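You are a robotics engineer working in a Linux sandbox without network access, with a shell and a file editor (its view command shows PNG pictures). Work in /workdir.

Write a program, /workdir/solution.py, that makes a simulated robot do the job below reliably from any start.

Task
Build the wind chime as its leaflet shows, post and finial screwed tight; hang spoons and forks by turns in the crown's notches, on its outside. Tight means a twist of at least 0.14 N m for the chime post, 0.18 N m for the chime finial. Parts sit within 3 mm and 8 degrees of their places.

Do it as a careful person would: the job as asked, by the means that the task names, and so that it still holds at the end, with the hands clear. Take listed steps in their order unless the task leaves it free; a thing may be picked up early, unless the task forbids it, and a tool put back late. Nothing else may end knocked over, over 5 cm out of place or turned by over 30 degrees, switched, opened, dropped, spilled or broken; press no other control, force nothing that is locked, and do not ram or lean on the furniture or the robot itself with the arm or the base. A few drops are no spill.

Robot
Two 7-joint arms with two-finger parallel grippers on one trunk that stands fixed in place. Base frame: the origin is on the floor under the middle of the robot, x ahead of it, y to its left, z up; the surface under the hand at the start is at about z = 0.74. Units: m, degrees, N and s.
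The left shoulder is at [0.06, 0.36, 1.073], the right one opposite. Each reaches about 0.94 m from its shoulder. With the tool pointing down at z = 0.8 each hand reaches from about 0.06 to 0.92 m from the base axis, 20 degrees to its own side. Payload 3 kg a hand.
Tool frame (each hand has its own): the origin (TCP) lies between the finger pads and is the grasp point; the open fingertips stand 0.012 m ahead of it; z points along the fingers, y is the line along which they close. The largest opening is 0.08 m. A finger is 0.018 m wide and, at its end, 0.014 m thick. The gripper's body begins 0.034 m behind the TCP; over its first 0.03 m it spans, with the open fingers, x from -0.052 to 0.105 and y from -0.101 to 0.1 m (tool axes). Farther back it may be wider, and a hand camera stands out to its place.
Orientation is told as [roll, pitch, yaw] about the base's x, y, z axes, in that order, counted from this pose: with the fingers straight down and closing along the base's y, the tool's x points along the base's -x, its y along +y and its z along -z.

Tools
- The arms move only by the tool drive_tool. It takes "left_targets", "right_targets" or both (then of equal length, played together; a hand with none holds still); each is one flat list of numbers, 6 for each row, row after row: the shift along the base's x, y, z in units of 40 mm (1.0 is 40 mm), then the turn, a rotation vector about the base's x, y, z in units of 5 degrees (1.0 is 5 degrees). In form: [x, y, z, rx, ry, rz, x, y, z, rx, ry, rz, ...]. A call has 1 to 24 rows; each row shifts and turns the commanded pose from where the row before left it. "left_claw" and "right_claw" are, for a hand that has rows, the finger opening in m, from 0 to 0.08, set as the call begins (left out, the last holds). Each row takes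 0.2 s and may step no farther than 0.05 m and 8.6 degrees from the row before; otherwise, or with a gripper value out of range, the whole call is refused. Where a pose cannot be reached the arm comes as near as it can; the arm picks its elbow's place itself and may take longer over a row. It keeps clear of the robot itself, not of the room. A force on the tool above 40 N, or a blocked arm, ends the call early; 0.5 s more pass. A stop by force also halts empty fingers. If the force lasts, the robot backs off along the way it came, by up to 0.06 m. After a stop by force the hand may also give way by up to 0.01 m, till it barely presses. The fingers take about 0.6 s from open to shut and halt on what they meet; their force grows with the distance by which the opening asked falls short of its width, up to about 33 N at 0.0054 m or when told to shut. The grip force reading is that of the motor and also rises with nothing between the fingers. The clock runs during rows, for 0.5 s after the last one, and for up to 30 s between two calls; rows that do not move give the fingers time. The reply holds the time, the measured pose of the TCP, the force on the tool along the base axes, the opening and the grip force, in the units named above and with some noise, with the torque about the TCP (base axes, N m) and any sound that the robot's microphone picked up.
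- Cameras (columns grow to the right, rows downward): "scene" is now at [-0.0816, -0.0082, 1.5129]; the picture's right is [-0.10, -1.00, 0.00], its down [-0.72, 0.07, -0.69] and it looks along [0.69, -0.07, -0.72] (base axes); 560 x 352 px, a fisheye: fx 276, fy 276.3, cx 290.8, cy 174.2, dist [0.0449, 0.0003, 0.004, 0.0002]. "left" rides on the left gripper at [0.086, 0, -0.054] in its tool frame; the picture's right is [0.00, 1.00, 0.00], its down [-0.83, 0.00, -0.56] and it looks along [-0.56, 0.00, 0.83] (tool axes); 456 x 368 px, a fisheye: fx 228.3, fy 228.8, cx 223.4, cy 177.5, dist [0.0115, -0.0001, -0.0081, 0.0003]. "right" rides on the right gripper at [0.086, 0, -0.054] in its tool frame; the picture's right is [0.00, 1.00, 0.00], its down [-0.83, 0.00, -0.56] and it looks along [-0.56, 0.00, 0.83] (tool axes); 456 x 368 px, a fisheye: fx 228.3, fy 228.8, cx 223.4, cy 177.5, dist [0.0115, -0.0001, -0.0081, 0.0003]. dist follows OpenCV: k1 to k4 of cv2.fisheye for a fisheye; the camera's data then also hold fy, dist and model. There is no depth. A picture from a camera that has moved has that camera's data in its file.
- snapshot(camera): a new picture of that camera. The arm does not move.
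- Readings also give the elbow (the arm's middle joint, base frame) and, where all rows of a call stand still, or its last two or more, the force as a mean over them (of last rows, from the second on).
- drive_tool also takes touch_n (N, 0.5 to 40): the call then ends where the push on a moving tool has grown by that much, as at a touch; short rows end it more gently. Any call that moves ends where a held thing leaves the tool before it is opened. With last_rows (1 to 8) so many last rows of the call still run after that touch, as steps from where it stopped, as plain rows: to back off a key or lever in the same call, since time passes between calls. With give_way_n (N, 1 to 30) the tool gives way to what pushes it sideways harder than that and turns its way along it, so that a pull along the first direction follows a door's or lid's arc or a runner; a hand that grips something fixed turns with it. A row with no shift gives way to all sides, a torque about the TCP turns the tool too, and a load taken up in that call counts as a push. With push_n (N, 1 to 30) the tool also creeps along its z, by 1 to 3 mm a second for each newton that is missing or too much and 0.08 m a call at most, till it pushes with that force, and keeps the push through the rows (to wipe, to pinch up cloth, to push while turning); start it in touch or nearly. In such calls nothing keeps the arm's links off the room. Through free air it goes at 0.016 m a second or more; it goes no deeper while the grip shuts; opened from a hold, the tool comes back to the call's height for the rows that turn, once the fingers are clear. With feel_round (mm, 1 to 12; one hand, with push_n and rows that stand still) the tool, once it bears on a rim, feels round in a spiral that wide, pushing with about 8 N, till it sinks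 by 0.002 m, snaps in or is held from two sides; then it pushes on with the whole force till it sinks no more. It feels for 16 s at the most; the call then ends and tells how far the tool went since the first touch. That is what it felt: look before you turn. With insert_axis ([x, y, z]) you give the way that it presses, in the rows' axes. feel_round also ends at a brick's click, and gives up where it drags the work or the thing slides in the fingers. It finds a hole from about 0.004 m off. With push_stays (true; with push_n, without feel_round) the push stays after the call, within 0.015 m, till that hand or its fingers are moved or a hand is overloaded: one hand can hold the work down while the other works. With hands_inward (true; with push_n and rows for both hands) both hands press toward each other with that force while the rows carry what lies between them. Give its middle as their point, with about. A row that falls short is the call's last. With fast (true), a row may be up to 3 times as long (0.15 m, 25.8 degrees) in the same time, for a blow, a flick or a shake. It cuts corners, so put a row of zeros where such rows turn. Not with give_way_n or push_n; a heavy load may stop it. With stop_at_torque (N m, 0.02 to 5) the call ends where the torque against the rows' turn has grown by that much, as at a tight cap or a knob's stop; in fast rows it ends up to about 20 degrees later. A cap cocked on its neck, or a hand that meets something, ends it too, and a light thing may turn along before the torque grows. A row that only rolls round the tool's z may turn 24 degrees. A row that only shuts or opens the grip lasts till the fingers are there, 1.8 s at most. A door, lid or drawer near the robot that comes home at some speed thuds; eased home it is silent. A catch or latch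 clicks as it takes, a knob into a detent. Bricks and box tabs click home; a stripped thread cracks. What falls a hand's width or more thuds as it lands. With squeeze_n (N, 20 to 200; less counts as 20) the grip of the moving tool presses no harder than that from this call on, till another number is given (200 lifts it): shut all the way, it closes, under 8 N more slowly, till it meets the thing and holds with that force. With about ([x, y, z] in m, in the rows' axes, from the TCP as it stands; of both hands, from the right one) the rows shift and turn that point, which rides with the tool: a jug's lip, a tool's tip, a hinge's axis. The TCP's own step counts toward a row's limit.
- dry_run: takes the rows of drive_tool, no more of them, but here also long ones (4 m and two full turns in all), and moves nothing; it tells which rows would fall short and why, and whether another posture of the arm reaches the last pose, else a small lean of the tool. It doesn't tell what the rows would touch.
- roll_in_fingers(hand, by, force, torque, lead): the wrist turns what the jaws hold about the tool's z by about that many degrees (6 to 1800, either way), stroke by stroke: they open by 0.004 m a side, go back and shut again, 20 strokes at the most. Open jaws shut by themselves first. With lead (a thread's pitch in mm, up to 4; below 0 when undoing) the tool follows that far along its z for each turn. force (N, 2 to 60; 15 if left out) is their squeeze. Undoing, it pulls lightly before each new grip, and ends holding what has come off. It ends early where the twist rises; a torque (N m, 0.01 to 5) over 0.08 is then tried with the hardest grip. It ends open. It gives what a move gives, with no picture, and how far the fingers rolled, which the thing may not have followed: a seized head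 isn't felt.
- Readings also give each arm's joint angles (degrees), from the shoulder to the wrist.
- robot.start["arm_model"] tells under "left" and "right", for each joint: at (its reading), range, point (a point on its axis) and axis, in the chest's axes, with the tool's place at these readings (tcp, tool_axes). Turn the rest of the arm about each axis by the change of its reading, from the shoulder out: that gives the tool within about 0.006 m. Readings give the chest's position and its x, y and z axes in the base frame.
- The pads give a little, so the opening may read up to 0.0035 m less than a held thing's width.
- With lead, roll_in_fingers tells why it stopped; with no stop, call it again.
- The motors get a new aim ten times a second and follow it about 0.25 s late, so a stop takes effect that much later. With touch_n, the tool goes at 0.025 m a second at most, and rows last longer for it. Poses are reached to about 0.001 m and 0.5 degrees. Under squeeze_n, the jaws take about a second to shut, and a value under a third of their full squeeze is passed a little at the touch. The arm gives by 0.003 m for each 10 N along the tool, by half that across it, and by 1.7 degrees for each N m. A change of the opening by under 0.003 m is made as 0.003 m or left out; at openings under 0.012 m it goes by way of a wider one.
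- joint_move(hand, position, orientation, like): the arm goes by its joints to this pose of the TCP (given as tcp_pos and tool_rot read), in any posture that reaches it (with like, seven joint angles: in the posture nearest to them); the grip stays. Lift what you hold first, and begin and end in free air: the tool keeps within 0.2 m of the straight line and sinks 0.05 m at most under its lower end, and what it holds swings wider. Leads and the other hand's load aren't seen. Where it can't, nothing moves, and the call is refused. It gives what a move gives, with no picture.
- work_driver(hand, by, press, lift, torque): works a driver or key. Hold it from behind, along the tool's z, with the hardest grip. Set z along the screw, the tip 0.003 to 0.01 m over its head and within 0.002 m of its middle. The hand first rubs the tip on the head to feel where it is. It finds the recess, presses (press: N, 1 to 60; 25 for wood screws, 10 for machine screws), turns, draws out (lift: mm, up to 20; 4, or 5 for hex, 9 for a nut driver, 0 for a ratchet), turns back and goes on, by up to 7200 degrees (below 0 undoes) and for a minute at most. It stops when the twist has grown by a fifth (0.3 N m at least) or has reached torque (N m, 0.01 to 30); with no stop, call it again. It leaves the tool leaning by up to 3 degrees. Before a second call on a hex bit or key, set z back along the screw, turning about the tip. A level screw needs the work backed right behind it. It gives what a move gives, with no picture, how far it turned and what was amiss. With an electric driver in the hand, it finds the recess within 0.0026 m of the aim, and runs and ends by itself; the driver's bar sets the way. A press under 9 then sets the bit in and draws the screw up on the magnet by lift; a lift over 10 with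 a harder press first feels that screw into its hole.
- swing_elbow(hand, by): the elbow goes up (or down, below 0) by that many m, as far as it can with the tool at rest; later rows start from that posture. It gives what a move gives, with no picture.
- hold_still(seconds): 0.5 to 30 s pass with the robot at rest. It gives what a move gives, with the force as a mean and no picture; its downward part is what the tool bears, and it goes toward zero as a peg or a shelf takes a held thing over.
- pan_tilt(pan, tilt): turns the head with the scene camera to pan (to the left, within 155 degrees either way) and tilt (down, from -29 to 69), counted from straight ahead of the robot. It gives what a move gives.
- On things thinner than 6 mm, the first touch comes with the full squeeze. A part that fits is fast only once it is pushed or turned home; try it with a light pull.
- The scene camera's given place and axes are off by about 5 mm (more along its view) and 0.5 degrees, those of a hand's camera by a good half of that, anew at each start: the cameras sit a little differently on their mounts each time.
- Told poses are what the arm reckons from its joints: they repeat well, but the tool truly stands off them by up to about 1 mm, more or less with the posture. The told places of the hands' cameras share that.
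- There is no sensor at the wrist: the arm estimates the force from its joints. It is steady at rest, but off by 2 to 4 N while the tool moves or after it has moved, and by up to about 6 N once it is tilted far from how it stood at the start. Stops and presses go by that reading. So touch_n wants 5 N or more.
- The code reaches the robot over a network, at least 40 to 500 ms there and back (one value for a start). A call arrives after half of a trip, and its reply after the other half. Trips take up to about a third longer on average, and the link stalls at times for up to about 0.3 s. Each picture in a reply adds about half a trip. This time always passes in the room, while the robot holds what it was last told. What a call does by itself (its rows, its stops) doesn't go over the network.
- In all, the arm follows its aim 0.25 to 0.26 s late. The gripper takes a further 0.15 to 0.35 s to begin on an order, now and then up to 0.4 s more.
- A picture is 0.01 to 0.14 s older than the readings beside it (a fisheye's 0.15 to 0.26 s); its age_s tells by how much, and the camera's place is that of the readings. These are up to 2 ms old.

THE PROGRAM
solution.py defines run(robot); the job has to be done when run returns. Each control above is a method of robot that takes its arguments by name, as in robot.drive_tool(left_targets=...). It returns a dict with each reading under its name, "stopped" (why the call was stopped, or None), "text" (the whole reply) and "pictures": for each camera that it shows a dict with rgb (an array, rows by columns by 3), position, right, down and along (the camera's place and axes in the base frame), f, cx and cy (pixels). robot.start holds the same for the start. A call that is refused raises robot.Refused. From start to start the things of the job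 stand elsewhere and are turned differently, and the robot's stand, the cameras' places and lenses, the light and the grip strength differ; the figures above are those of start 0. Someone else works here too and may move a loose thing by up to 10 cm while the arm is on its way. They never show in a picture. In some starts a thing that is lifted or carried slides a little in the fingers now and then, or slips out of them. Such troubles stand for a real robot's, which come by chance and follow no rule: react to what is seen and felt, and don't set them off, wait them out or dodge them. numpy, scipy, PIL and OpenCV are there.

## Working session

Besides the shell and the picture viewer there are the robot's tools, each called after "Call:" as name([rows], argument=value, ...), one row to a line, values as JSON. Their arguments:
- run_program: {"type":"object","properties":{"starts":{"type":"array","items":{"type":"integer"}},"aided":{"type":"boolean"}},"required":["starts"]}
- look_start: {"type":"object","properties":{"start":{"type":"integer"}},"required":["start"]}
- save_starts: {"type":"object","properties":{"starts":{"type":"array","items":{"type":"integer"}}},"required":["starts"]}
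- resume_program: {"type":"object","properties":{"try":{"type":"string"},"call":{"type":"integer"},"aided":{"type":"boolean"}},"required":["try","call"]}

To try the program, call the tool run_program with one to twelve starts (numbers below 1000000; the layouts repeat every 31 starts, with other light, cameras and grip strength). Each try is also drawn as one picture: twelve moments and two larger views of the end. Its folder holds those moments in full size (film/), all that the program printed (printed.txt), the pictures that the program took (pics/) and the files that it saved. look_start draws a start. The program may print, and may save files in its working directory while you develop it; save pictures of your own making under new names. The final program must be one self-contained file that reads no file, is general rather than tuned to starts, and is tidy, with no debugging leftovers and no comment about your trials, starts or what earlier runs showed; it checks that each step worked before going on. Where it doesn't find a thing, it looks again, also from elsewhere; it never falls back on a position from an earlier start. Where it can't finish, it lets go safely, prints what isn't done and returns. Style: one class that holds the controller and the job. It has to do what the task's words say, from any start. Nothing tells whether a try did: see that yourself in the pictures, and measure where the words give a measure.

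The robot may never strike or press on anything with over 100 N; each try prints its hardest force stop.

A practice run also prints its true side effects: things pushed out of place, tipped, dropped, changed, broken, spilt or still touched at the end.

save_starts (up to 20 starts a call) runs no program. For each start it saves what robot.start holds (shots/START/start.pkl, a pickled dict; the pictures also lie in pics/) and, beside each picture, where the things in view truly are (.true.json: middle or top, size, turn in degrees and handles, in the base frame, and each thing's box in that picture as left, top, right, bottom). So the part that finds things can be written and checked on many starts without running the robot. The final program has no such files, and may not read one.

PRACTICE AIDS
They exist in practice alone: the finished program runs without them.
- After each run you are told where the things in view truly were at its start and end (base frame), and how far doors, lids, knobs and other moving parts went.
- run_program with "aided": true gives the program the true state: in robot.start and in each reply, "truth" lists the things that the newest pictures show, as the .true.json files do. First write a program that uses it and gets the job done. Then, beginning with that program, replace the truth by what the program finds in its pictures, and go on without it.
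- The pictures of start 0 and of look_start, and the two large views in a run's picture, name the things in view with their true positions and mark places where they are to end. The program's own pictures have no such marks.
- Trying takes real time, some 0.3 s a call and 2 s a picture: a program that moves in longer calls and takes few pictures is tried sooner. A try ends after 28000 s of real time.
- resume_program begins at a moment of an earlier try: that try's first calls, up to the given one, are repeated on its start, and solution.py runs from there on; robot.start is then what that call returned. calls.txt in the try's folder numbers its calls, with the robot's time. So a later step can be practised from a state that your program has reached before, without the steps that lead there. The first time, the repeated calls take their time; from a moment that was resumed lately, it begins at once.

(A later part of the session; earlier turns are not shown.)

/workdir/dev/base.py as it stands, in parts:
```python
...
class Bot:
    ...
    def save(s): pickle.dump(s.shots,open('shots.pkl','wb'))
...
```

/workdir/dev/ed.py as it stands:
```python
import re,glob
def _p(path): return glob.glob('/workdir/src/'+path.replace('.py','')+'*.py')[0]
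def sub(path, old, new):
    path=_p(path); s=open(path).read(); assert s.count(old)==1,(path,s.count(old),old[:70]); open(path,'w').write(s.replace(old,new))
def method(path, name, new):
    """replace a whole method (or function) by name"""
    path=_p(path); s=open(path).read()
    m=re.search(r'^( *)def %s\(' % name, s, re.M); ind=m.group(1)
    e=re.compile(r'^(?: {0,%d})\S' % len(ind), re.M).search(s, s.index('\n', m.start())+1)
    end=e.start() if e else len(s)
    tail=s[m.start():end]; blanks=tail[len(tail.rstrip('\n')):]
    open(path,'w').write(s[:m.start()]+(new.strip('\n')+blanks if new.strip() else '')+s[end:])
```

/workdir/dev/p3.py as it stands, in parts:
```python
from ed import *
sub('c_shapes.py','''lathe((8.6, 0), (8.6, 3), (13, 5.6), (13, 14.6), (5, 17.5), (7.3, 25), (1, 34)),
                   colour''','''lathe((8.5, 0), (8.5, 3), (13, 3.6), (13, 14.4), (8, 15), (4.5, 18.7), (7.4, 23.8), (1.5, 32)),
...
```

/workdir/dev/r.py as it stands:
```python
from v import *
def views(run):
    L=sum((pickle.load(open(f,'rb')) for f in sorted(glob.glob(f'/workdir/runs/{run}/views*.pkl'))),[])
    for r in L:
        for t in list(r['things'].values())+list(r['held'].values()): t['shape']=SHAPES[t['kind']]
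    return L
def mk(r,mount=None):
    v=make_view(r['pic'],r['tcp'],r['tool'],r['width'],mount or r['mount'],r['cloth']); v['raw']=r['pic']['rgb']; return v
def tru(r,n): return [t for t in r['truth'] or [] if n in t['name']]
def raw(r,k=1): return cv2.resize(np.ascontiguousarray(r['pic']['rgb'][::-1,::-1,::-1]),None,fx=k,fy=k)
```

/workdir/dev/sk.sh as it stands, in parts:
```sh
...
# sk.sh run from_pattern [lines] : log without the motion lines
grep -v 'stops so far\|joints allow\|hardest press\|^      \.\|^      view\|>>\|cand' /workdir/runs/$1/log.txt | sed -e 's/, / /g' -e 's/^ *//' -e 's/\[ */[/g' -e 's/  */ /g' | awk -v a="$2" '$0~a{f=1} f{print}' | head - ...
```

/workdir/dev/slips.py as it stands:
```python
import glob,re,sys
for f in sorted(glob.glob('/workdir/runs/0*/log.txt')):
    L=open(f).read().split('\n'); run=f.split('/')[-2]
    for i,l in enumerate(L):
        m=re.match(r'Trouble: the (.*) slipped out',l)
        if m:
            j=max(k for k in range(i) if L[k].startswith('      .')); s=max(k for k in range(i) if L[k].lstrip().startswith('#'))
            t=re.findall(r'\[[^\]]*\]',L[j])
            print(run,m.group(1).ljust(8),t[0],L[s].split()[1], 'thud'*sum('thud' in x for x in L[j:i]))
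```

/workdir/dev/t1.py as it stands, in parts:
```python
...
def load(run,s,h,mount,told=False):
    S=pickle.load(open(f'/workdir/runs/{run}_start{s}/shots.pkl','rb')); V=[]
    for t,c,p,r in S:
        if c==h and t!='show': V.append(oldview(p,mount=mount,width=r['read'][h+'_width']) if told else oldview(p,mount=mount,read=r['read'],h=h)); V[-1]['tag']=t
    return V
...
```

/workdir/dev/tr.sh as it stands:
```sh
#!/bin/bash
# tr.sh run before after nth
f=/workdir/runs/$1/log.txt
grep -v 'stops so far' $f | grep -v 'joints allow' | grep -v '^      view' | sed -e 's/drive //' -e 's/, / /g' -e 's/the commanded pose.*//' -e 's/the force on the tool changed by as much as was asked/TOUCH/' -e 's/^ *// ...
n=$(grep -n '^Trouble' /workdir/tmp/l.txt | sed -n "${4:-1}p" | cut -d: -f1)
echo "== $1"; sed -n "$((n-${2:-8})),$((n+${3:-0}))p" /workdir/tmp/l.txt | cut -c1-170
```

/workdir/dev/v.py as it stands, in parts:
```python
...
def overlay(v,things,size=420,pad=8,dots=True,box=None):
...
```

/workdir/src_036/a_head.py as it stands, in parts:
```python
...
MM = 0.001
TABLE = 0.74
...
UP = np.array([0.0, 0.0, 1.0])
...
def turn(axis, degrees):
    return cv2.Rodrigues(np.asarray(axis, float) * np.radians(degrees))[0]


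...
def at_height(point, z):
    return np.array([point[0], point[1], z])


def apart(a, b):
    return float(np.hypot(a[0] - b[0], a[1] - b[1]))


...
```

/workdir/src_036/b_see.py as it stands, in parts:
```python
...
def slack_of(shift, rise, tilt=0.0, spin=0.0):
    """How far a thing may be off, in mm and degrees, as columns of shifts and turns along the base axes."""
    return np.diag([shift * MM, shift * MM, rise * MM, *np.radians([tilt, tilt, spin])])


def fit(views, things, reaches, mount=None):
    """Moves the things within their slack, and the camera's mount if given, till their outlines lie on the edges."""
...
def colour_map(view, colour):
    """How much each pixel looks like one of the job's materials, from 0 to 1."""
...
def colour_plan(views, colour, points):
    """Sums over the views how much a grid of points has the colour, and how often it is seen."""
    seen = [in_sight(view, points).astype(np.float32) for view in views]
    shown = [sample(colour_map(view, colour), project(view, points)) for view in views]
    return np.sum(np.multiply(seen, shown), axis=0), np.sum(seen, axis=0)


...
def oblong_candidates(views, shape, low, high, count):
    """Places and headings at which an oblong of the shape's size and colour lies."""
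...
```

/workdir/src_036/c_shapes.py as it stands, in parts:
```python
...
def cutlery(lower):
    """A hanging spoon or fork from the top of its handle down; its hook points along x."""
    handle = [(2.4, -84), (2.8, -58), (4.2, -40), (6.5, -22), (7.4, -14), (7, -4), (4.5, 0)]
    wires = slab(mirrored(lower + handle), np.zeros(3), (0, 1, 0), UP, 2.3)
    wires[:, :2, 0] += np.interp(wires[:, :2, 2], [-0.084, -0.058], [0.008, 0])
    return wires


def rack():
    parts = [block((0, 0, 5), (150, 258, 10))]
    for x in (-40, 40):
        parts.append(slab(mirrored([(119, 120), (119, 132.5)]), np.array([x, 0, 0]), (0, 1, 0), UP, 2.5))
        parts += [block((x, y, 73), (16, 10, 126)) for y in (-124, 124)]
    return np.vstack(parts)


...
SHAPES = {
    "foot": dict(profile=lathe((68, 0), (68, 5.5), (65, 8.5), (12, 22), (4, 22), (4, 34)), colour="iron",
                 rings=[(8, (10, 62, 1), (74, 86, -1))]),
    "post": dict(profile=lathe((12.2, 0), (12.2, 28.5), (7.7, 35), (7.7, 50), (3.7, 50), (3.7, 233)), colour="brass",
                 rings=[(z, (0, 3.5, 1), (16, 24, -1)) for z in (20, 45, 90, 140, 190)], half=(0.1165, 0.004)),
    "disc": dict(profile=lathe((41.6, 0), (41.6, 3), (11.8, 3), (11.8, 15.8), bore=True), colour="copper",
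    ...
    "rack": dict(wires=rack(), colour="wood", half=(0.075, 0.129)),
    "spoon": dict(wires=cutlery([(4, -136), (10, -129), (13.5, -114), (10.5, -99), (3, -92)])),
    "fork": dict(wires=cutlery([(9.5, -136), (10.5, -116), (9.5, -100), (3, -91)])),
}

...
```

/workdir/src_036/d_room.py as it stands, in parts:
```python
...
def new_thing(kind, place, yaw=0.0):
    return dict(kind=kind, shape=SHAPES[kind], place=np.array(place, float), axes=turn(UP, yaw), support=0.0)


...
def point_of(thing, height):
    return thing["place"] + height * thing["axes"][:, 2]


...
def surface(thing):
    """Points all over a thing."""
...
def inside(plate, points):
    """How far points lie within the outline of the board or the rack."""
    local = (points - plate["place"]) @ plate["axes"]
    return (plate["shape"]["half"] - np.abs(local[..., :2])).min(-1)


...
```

```bash
cd /workdir
for s in 57 60 65; do dev/tr.sh 037_start$s 5 0 1 | cut -c1-150; done; grep -B1 -h 'above 40\|force on the tool' runs/037_start6[05]/log.txt | grep -v asked | grep -B1 '>>' | head -8 | cut -c1-170; for s in 57 58 59 60 61 62 63 64 65 66; do grep -h 'INJECT' runs/037_start$s/log.txt | sed -e 's/INJECT//' -e 's/  */ /g' | tr '\n' ';'; echo " $s"; done; python dev/slips.py | grep 037 | grep '59 fork 3\|62 spoon 3\|62 fork 3\|66 spoon 2'
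```

```text
== 037_start57
#451 find_on_post right crown
.452 r t874 [0.4175 -0.4529 1.0464] [-1.1 0.0 -0.6] F [0.1 -0.7 0.8] Tz 0.06 w 0.0796 0.0 q 47 -54 -54 149 -44 75 22
>> 452 the right forearm leant on something up to 174 N
>> 452 hardest press of base trunk or arm so far: 169 N
>> 452 stopped in row 1 (right hand): the arm was blocked (forearm on something outside); 
Trouble: the right hand met something
== 037_start60
#512 count_notches
#512 find_on_post right crown
.513 r t976 [0.5161 -0.2575 1.0489] [1.0 -0.2 16.4] F [0.0 -2.3 -0.1] Tz -0.2 w 0.0799 0.0 q 88 -37 -68 134 -37 67 24
>> 513 right hand out of reach approached as far as the arm can: row 8 (row 8: the arm would meet the other arm; short by 0.009 m and 1.0 degrees)
>> 513 stopped in row 8 (left hand): the force on the tool passed its limit at 48 N (the readings are from after the stop) (hand on the other arm); 
Trouble: the right hand met something
== 037_start65
#425 count_notches
#425 find_on_post right crown
.426 r t793 [0.5195 -0.2458 1.0478] [1.5 -1.0 18.6] F [-1.0 -1.8 0.2] Tz 0.0 w 0.0801 0.1 q 90 -37 -69 133 -36 65 23
>> 426 right hand out of reach approached as far as the arm can: row 8 (row 8: the arm would meet the other arm; short by 0.012 m and 1.0 degrees)
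>> 426 stopped in row 8 (left hand): the force on the tool passed its limit at 52 N (the readings are from after the stop) (hand on the other arm); 
Trouble: the right hand met something
--
    >> 513 stops so far: 1, the hardest at 48 N
    >> 513 stopped in row 8 (left hand): the force on the tool passed its limit at 48 N (the readings are from after the stop) (hand on the other arm); the commanded pose
--
--
    >> 426 stops so far: 1, the hardest at 52 N
    >> 426 stopped in row 8 (left hand): the force on the tool passed its limit at 52 N (the readings are from after the stop) (hand on the other arm); the commanded pose
 spoon 1 [ 0.6731 -0.2996 1.0407]; spoon 3 [ 0.6623 -0.1508 0.967 ]; fork 1 [ 0.7398 -0.3345 1.1236]; fork 3 [ 0.685 -0.3882 1.0321]; 57
 spoon 2 [ 0.529 -0.0645 1.0172]; spoon 4 [ 0.619 -0.3488 1.1826]; fork 2 [ 0.714 -0.3617 1.0431]; fork 4 [ 0.7163 -0.141 1.0318]; 58
 spoon 2 [ 0.5736 -0.1685 1.0163]; spoon 4 [ 0.6414 -0.4025 1.0388]; fork 2 [ 0.6308 -0.2063 1.0762]; fork 4 [ 0.7118 -0.3786 1.1819]; 59
 spoon 2 [ 0.7247 -0.3536 1.0767]; spoon 4 [ 0.6845 -0.406 1.0918]; fork 2 [ 0.7876 -0.4091 1.0766]; fork 4 [ 0.7184 -0.3505 1.0322]; 60
 spoon 1 [ 0.6674 -0.2432 1.0398]; fork 1 [ 0.7353 -0.2921 1.1368]; fork 3 [ 0.6655 -0.3189 1.0176]; 61
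 spoon 2 [ 0.5467 -0.1705 1.0757]; fork 2 [ 0.6078 -0.2 1.0757]; 62
 spoon 4 [ 0.6529 -0.4303 1.094 ]; fork 2 [ 0.5585 -0.1364 1.0757]; fork 4 [ 0.719 -0.326 1.106]; 63
 spoon 2 [ 0.6464 -0.185 1.016 ]; spoon 4 [ 0.6916 -0.3501 1.1188]; fork 2 [ 0.7044 -0.199 1.0773]; fork 4 [ 0.749 -0.1573 1.0171]; 64
 spoon 2 [ 0.6382 -0.3972 1.0162]; spoon 4 [ 0.6073 -0.408 1.1074]; fork 2 [ 0.6951 -0.4598 1.0183]; fork 4 [ 0.6653 -0.3936 1.0319]; 65
 spoon 3 [ 0.7513 -0.3219 1.0319]; fork 3 [ 0.6926 -0.2239 1.2409]; 66
037_start59 fork 3   [0.6901, -0.3374, 1.031] facing thud
037_start62 spoon 3  [0.6707, -0.3433, 1.017] facing thud
037_start62 fork 3   [0.7701, -0.4261, 0.9496] study 
037_start66 spoon 2  [0.7173, -0.2356, 1.0766] facing thud
```

```bash
cd /workdir/dev && cat > t70.py <<'E'
from r import *
D=[]
for s in range(57,67):
    L=views(f'037_start{s}'); groups={}
    for i,r in enumerate(L):
        if r['stage'].startswith(('/over ','/near ')): groups.setdefault(r['stage'][6:].split('/')[0],[]).append(r)
    for name,g in groups.items(): D.append((s,name,g))
    print(s,[(n,len(g)) for n,g in groups.items()])
pickle.dump(D,open('/workdir/tmp/drops.pkl','wb'))
E
python t70.py
```

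```text
57 [('spoon 1', 7), ('spoon 3', 3), ('fork 1', 7), ('fork 3', 7)]
58 [('spoon 2', 13), ('spoon 4', 7), ('fork 2', 7), ('fork 4', 7)]
59 [('spoon 2', 13), ('spoon 4', 7), ('fork 2', 21), ('fork 4', 11)]
60 [('spoon 2', 7), ('spoon 4', 7), ('fork 2', 7), ('fork 4', 7)]
61 [('spoon 1', 7), ('fork 1', 7), ('fork 3', 7)]
62 [('spoon 2', 21), ('spoon 4', 11), ('fork 2', 24), ('fork 4', 7)]
63 [('spoon 2', 3), ('spoon 4', 7), ('fork 2', 13), ('fork 4', 7)]
64 [('spoon 2', 13), ('spoon 4', 7), ('fork 2', 7), ('fork 4', 7)]
65 [('spoon 2', 7), ('spoon 4', 13), ('fork 2', 7), ('fork 4', 7)]
66 [('spoon 1', 7), ('spoon 3', 11), ('fork 1', 3), ('fork 3', 10)]
```

```bash
cd /workdir/dev && cat > t71.py <<'E'
from r import *
D=pickle.load(open('/workdir/tmp/drops.pkl','rb')); E=[]
for s,name,g in D:
    over=[r for r in g if r['stage'].startswith('/over')][:3]; near=[r for r in g if r['stage'].startswith('/near')]
    seen=[e['c'] for e in E if e['s']==s]
    for k in range(0,len(near)-3,4):
        four=near[k:k+4]; T=[t for r in four for t in r['truth'] if 'spoon' in t['name'] or 'fork' in t['name']]
        T=[t for t in T if 0.7<t['centre'][2]<0.825 and name.split()[0] in t['name'] and not any(np.linalg.norm(np.subtract(t['centre'],o))<.01 for o in seen)]
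        if not T: continue
        t=min(T,key=lambda t:sum(apart(t['centre'],r['tcp']) for r in four)); seen.append(t['centre'])
        E.append(dict(s=s,name=name,over=over,near=four,c=np.array(t['centre']),t=t))
pickle.dump(E,open('/workdir/tmp/drops2.pkl','wb'))
ims=[]
for i,e in enumerate(E):
    print(i,e['s'],e['name'],e['c'],e['t']['yaw'],e['t'].get('tilt'),[round(r['tcp'][2],2) for r in e['near']])
    v=mk(e['near'][1]); im=overlay(v,[new_thing('bead',e['c'])],size=230,dots=False,box=(e['c'],min(150,228*.09/np.linalg.norm(v['eye']-e['c']))))
    cv2.putText(im,str(i),(3,16),0,.6,(0,0,255),2); ims.append(im)
save(ims,6)
E
python t71.py
```

```text
0 57 spoon 1 [ 0.609 -0.275  0.746] -112.0 90 [np.float64(0.89), np.float64(0.91), np.float64(0.89), np.float64(0.85)]
1 57 fork 1 [ 0.721 -0.332  0.811] -96.0 21 [np.float64(0.9), np.float64(0.91), np.float64(0.9), np.float64(0.9)]
2 57 fork 3 [ 0.686 -0.389  0.817] -86.0 3 [np.float64(0.91), np.float64(0.91), np.float64(0.91), np.float64(0.91)]
3 58 spoon 4 [ 0.547 -0.37   0.74 ] 93.0 100 [np.float64(0.86), np.float64(0.83), np.float64(0.87), np.float64(0.85)]
4 58 fork 2 [ 0.693 -0.357  0.81 ] -114.0 24 [np.float64(0.9), np.float64(0.93), np.float64(0.9), np.float64(0.9)]
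5 58 fork 4 [ 0.775 -0.197  0.746] -125.0 89 [np.float64(0.9), np.float64(0.9), np.float64(0.86), np.float64(0.9)]
6 59 spoon 4 [ 0.571 -0.392  0.746] -98.0 90 [np.float64(0.88), np.float64(0.84), np.float64(0.88), np.float64(0.85)]
7 59 fork 2 [ 0.719 -0.35   0.809] -86.0 32 [np.float64(0.97), np.float64(0.92), np.float64(0.89), np.float64(0.99)]
8 59 fork 4 [ 0.704 -0.4    0.753] -48.0 83 [np.float64(1.06), np.float64(1.02), np.float64(1.07), np.float64(1.02)]
9 60 spoon 2 [ 0.659 -0.328  0.746] -112.0 90 [np.float64(0.89), np.float64(0.84), np.float64(0.86), np.float64(0.85)]
10 60 spoon 4 [ 0.614 -0.421  0.745] -73.0 84 [np.float64(0.85), np.float64(0.83), np.float64(0.86), np.float64(0.84)]
11 60 fork 2 [ 0.766 -0.401  0.81 ] -112.0 23 [np.float64(0.9), np.float64(0.91), np.float64(0.9), np.float64(0.9)]
12 60 fork 4 [ 0.723 -0.387  0.754] 166.0 89 [np.float64(0.85), np.float64(0.9), np.float64(0.87), np.float64(0.9)]
13 61 spoon 1 [ 0.6   -0.218  0.746] -109.0 90 [np.float64(0.86), np.float64(0.9), np.float64(0.88), np.float64(0.9)]
14 61 fork 1 [ 0.714 -0.284  0.81 ] -109.0 23 [np.float64(0.9), np.float64(0.92), np.float64(0.9), np.float64(0.9)]
15 61 fork 3 [ 0.697 -0.362  0.754] -177.0 89 [np.float64(0.9), np.float64(0.9), np.float64(0.9), np.float64(0.88)]
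16 62 spoon 2 [ 0.682 -0.328  0.752] 140.0 79 [np.float64(0.97), np.float64(0.92), np.float64(0.89), np.float64(0.99)]
17 62 spoon 4 [ 0.705 -0.459  0.816] -85.0 13 [np.float64(1.01), np.float64(1.01), np.float64(1.01), np.float64(1.01)]
18 62 fork 2 [ 0.778 -0.432  0.816] -91.0 17 [np.float64(0.97), np.float64(0.92), np.float64(0.89), np.float64(0.99)]
19 63 spoon 4 [ 0.583 -0.437  0.746] -85.0 90 [np.float64(0.86), np.float64(0.84), np.float64(0.87), np.float64(0.85)]
20 63 fork 4 [ 0.684 -0.385  0.753] -32.0 83 [np.float64(0.89), np.float64(0.92), np.float64(0.89), np.float64(0.9)]
21 64 spoon 4 [ 0.625 -0.324  0.746] -109.0 90 [np.float64(0.88), np.float64(0.84), np.float64(0.88), np.float64(0.85)]
22 64 fork 2 [ 0.777 -0.131  0.746] 143.0 89 [np.float64(0.91), np.float64(0.91), np.float64(0.9), np.float64(0.91)]
23 64 fork 4 [ 0.769 -0.2    0.753] 29.0 83 [np.float64(0.9), np.float64(0.9), np.float64(0.9), np.float64(0.91)]
24 65 spoon 2 [ 0.575 -0.364  0.746] -117.0 90 [np.float64(0.86), np.float64(0.84), np.float64(0.86), np.float64(0.85)]
25 65 fork 2 [ 0.675 -0.449  0.81 ] -118.0 24 [np.float64(0.9), np.float64(0.92), np.float64(0.9), np.float64(0.9)]
26 65 fork 4 [ 0.667 -0.519  0.814] 63.0 168 [np.float64(0.9), np.float64(0.9), np.float64(0.9), np.float64(0.9)]
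27 66 spoon 1 [ 0.763 -0.214  0.816] -94.0 12 [np.float64(0.91), np.float64(0.94), np.float64(0.91), np.float64(0.93)]
28 66 spoon 3 [ 0.685 -0.297  0.745] -19.0 84 [np.float64(1.05), np.float64(1.05), np.float64(1.06), np.float64(1.1)]
29 66 spoon 3 [ 0.665 -0.303  0.745] -84.0 84 [np.float64(1.04), np.float64(1.0), np.float64(0.99), np.float64(1.06)]
```

View /workdir/tmp/a.png

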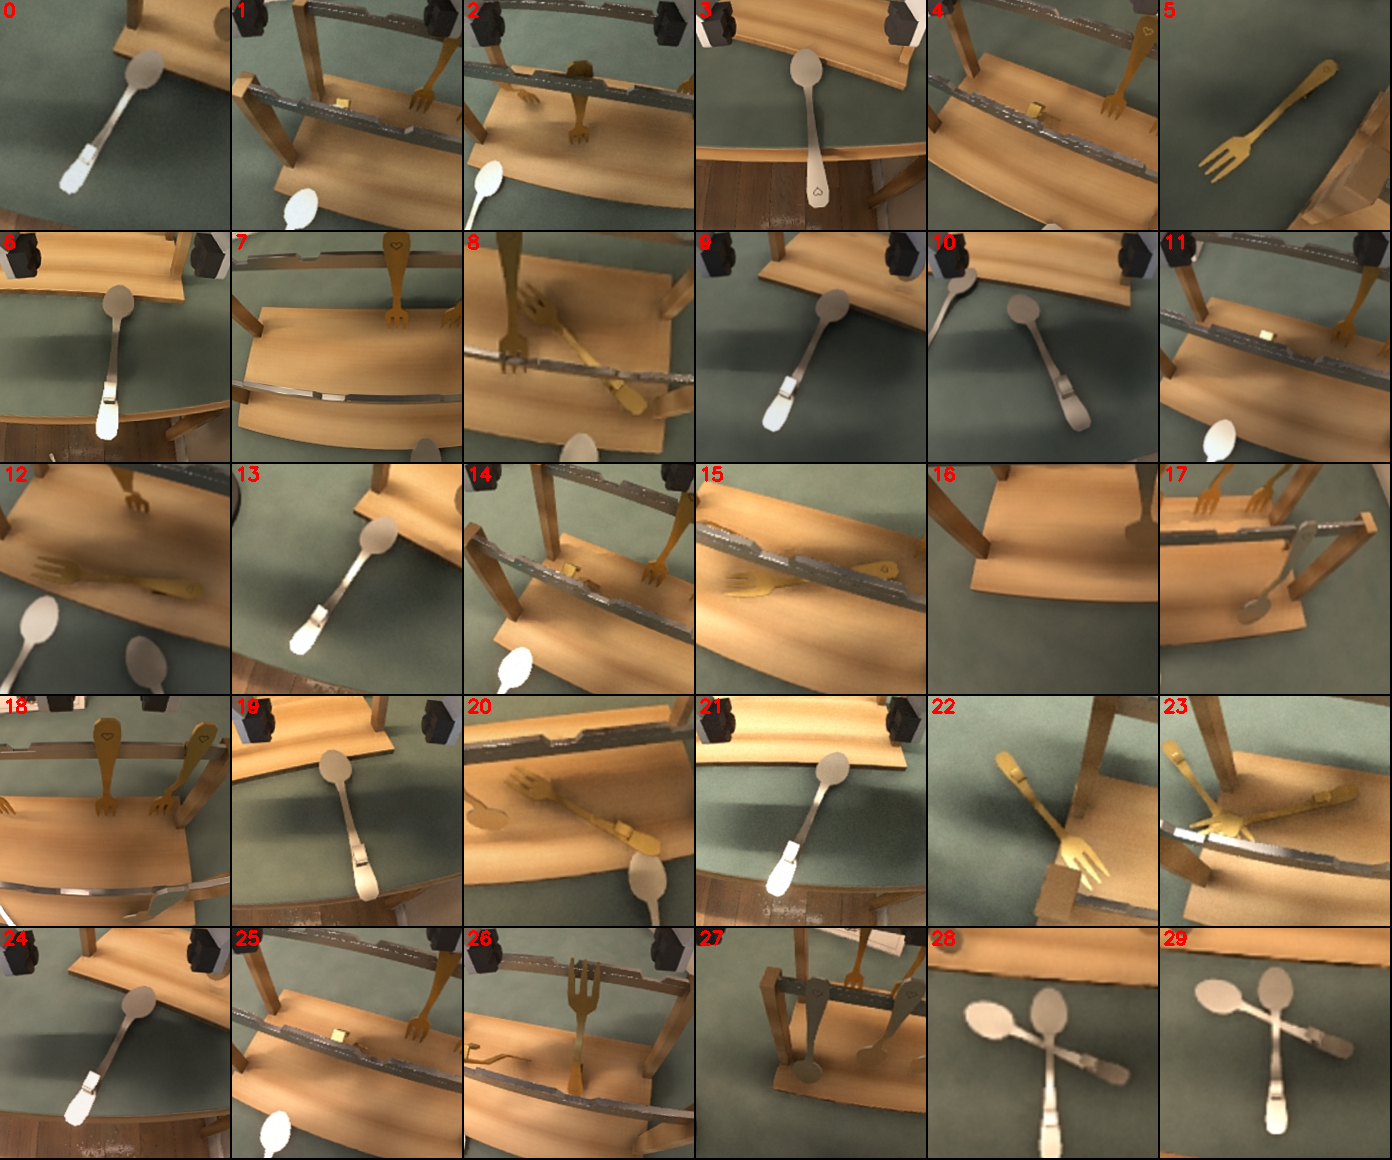

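```bash
cd /workdir/dev && cat > t72.py <<'E'
from r import *
E=pickle.load(open('/workdir/tmp/drops2.pkl','rb')); ims=[]
for i in (0,3,10,21,27,4,12,20,22,25):
    e=E[i]
    for r in (e['over'][0],e['near'][2]):
        v=mk(r); box=(e['c'],min(150,228*.12/np.linalg.norm(v['eye']-e['c']))); t=[new_thing('bead',e['c'])]
        ims.append(overlay(v,t,size=170,dots=False,box=box))
        m=colour_map(v,'silver' if 'spoon' in e['name'] else 'brass'); v['raw']=np.repeat((m*255).astype(np.uint8)[...,None],3,2)
        ims.append(overlay(v,t,size=170,dots=False,box=box))
save(ims,8)
E
python t72.py
```

```text
(no output)
```

View /workdir/tmp/a.png

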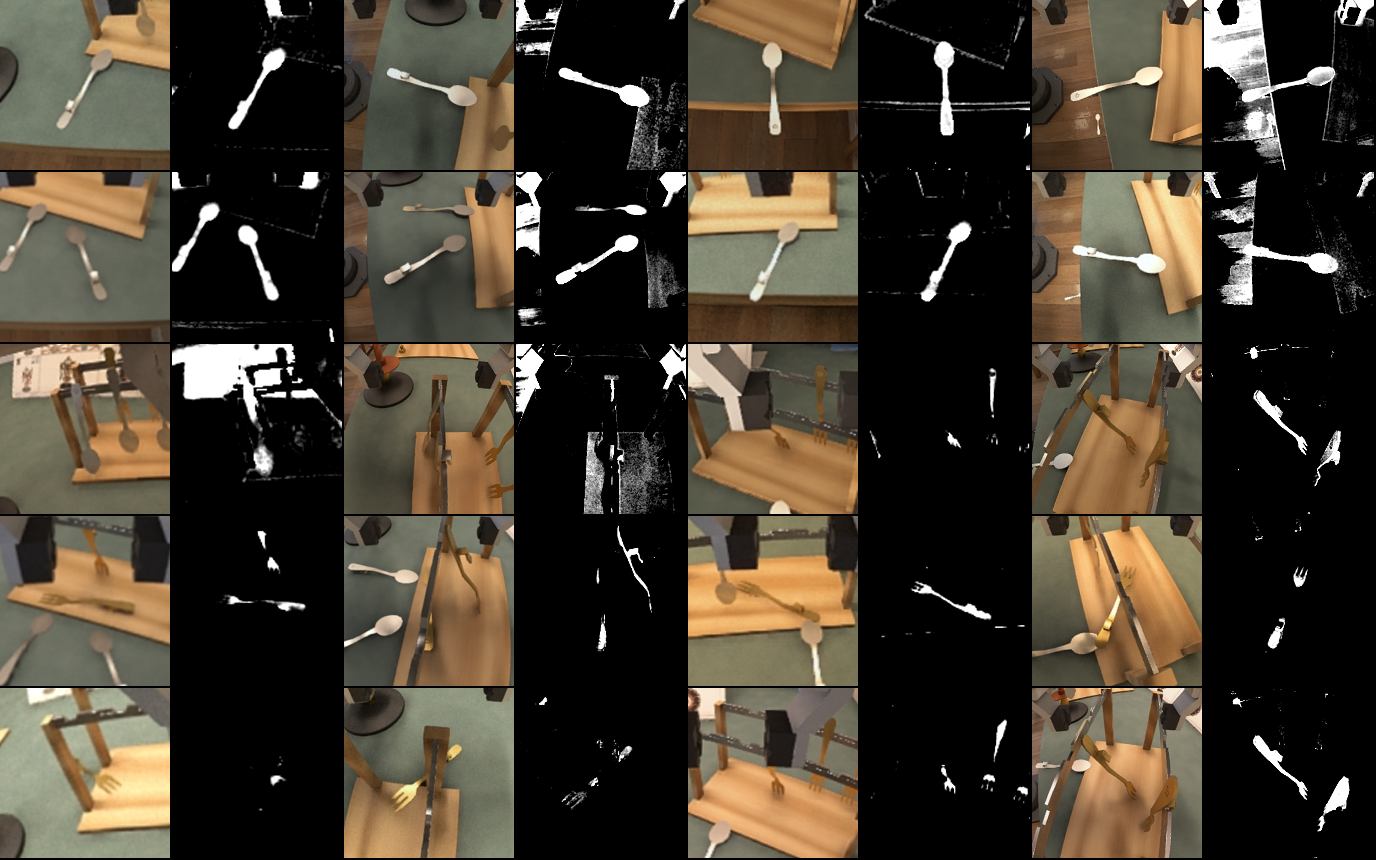

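```bash
cd /workdir/dev && python - <<'E'
from ed import *
sub('c_shapes','''    "spoon": dict(wires=cutlery([(4, -136), (10, -129), (13.5, -114), (10.5, -99), (3, -92)])),
    "fork": dict(wires=cutlery([(9.5, -136), (10.5, -116), (9.5, -100), (3, -91)])),
''','''    "spoon": dict(wires=cutlery([(4, -136), (10, -129), (13.5, -114), (10.5, -99), (3, -92)]), colour="silver",
                  half=(0.068, 0.005)),
    "fork": dict(wires=cutlery([(9.5, -136), (10.5, -116), (9.5, -100), (3, -91)]), colour="brass", half=(0.068, 0.005)),
''')
E
cat > t73.py <<'E'
from r import *
import time
E=pickle.load(open('/workdir/tmp/drops2.pkl','rb'))
def toppled(kind, middle, toward, tilt, flip):
    axes = turn(UP, toward) @ turn([0, 1, 0], tilt) @ turn(UP, flip)
    piece = dict(new_thing(kind, middle + 0.068 * axes[:, 2]), axes=axes)
    return dict(piece, place=piece["place"] + (middle[2] - surface(piece)[:, 2].min()) * UP)
def leaning(kind, rack):
    for (x, side), tilt, flip in itertools.product(((-40, 1), (-40, -1), (40, 1)), (9, 15, 21, 27), (0, 180)):
        piece = toppled(kind, 0.01 * UP, 90 - 90 * side, tilt, flip)
        points = surface(piece)
        front = (side * points[(points[:, 2] > 0.118) & (points[:, 2] < 0.134), 0]).max()
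        for y in range(-110, 111, 5):
            place = piece["place"] + (x * MM - side * (front + 0.0012), y * MM, 0)
            yield dict(piece, place=rack["place"] + rack["axes"] @ place, axes=rack["axes"] @ piece["axes"])
def lying(views, kind, low, high, floor):
    for place, yaw, score in oblong_candidates(views, SHAPES[kind], low, high, 4):
        for toward, flip, tilt, along, aside in itertools.product((yaw, yaw + 180), (0, 180), (84, 91), (-16, -8, 0, 8, 16), (-3, 0, 3)):
            yield toppled(kind, at_height(place + MM * turn(UP, yaw) @ (along, aside, 0), floor(place)), toward, tilt, flip)
def shade(views, piece):
    line = piece["place"] + np.array([(np.interp(z, [-0.084, -0.058], [0.008, 0]), 0, z) for z in np.linspace(-0.125, -0.005, 16)]) @ piece["axes"].T
    total, seen = colour_plan(views, piece["shape"]["colour"], line + np.outer([0, -0.018, 0.018], piece["axes"][:, 1])[:, None])
    share = total.sum(1) / (seen.sum(1) + 8)
    return share[0] - share[1:].mean()
mid=lambda p:point_of(p,-.068)+.004*p['axes'][:,0]
if __name__=='__main__':
  ims=[]
  for i,e in enumerate(E):
    if i in (7,16,18,23,28,29,8,17): continue
    t0=time.process_time(); kind=e['name'].split()[0]; V=[mk(r) for r in e['near'][:3]]; rack=e['near'][0]['things']['rack']
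    floor=lambda p:TABLE+.01*(inside(rack,p)>0)
    G=list(leaning(kind,rack))+list(lying(V,kind,e['c'][:2]-.15,e['c'][:2]+.15,floor))
    for g in G: g.update(slack=slack_of(3,2,4,4),doubt=0)
    for g in G: fit(V,[g],(4,3))
    G=sorted(G,key=lambda g:-g['support'])[:60]
    for g in G: fit(V,[g],(4,3,2,2)); g['c']=shade(V,g)
    G.sort(key=lambda g:-g['support']-.3*g['c']); b=G[0]
    o=next((g for g in G if g['axes'][:,0]@b['axes'][:,0]<0 or np.linalg.norm(g['place']-b['place'])>.012),b)
    print(i,e['name'],((mid(b)-e['c'])*1000).round(0),'tilt',round(np.degrees(np.arccos(b['axes'][2,2]))),e['t'].get('tilt'),'hook',b['axes'][2,0].round(1),'s %.2f c %.2f | other %.2f %.2f d%.0f'%(b['support'],b['c'],o['support'],o['c'],np.linalg.norm(o['place']-b['place'])*1000),'%.0fs'%(time.process_time()-t0),flush=True)
    ims.append(overlay(V[2],[b],size=200))
  save(ims,6)
E
python t73.py
```

```text
0 spoon 1 [ 0.  0. -1.] tilt 89 90 hook 1.0 s 0.73 c 0.85 | other 0.59 0.84 d3 6s
1 fork 1 [-2.  0.  2.] tilt 21 21 hook 0.4 s 0.49 c 0.52 | other 0.34 0.18 d178 8s
2 fork 3 [32. 57. -4.] tilt 21 3 hook 0.4 s 0.50 c 0.36 | other 0.39 0.21 d63 8s
3 spoon 4 [0. 1. 1.] tilt 100 100 hook -1.0 s 0.71 c 0.69 | other 0.57 0.66 d4 6s
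4 fork 2 [-1.  0. -1.] tilt 26 24 hook 0.4 s 0.44 c 0.38 | other 0.40 -0.01 d103 9s
5 fork 4 [-2.  2. -0.] tilt 88 89 hook -1.0 s 0.58 c 0.52 | other 0.47 0.45 d1 4s
6 spoon 4 [-1.  1. -1.] tilt 90 90 hook 1.0 s 0.70 c 0.75 | other 0.57 0.73 d2 6s
9 spoon 2 [-1.  1. -1.] tilt 90 90 hook 1.0 s 0.66 c 0.78 | other 0.50 0.71 d3 6s
10 spoon 4 [-1.  1. -1.] tilt 84 84 hook 1.0 s 0.68 c 0.79 | other 0.66 0.74 d146 6s
11 fork 2 [-2. -0.  1.] tilt 22 23 hook 0.4 s 0.44 c 0.40 | other 0.31 0.17 d6 9s
12 fork 4 [ 40. -13.  57.] tilt 23 89 hook 0.4 s 0.51 c 0.57 | other 0.33 0.60 d141 8s
13 spoon 1 [-0. -0. -1.] tilt 90 90 hook 1.0 s 0.71 c 0.82 | other 0.56 0.74 d2 6s
14 fork 1 [-3.  1.  1.] tilt 22 23 hook 0.4 s 0.42 c 0.40 | other 0.38 0.18 d2 8s
15 fork 3 [-0.  1.  1.] tilt 89 89 hook -1.0 s 0.49 c 0.65 | other 0.49 0.63 d1 9s
19 spoon 4 [-1. -0. -1.] tilt 90 90 hook 1.0 s 0.68 c 0.72 | other 0.45 0.57 d3 6s
20 fork 4 [ 1.  0. -1.] tilt 83 83 hook 1.0 s 0.52 c 0.58 | other 0.49 0.55 d3 7s
21 spoon 4 [-1. -0. -1.] tilt 89 90 hook 1.0 s 0.68 c 0.75 | other 0.51 0.74 d2 7s
22 fork 2 [-0. -0. -2.] tilt 90 89 hook 1.0 s 0.60 c 0.60 | other 0.51 0.55 d2 5s
24 spoon 2 [-0.  0. -2.] tilt 90 90 hook 1.0 s 0.68 c 0.67 | other 0.48 0.66 d2 6s
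25 fork 2 [-5.  2.  4.] tilt 21 24 hook 0.4 s 0.42 c 0.39 | other 0.42 0.00 d124 9s
26 fork 4 [ 4. 71. -1.] tilt 22 168 hook 0.4 s 0.54 c 0.60 | other 0.41 0.56 d100 8s
27 spoon 1 [-1.  0.  2.] tilt 14 12 hook -0.2 s 0.47 c -0.05 | other 0.44 0.02 d176 7s
```

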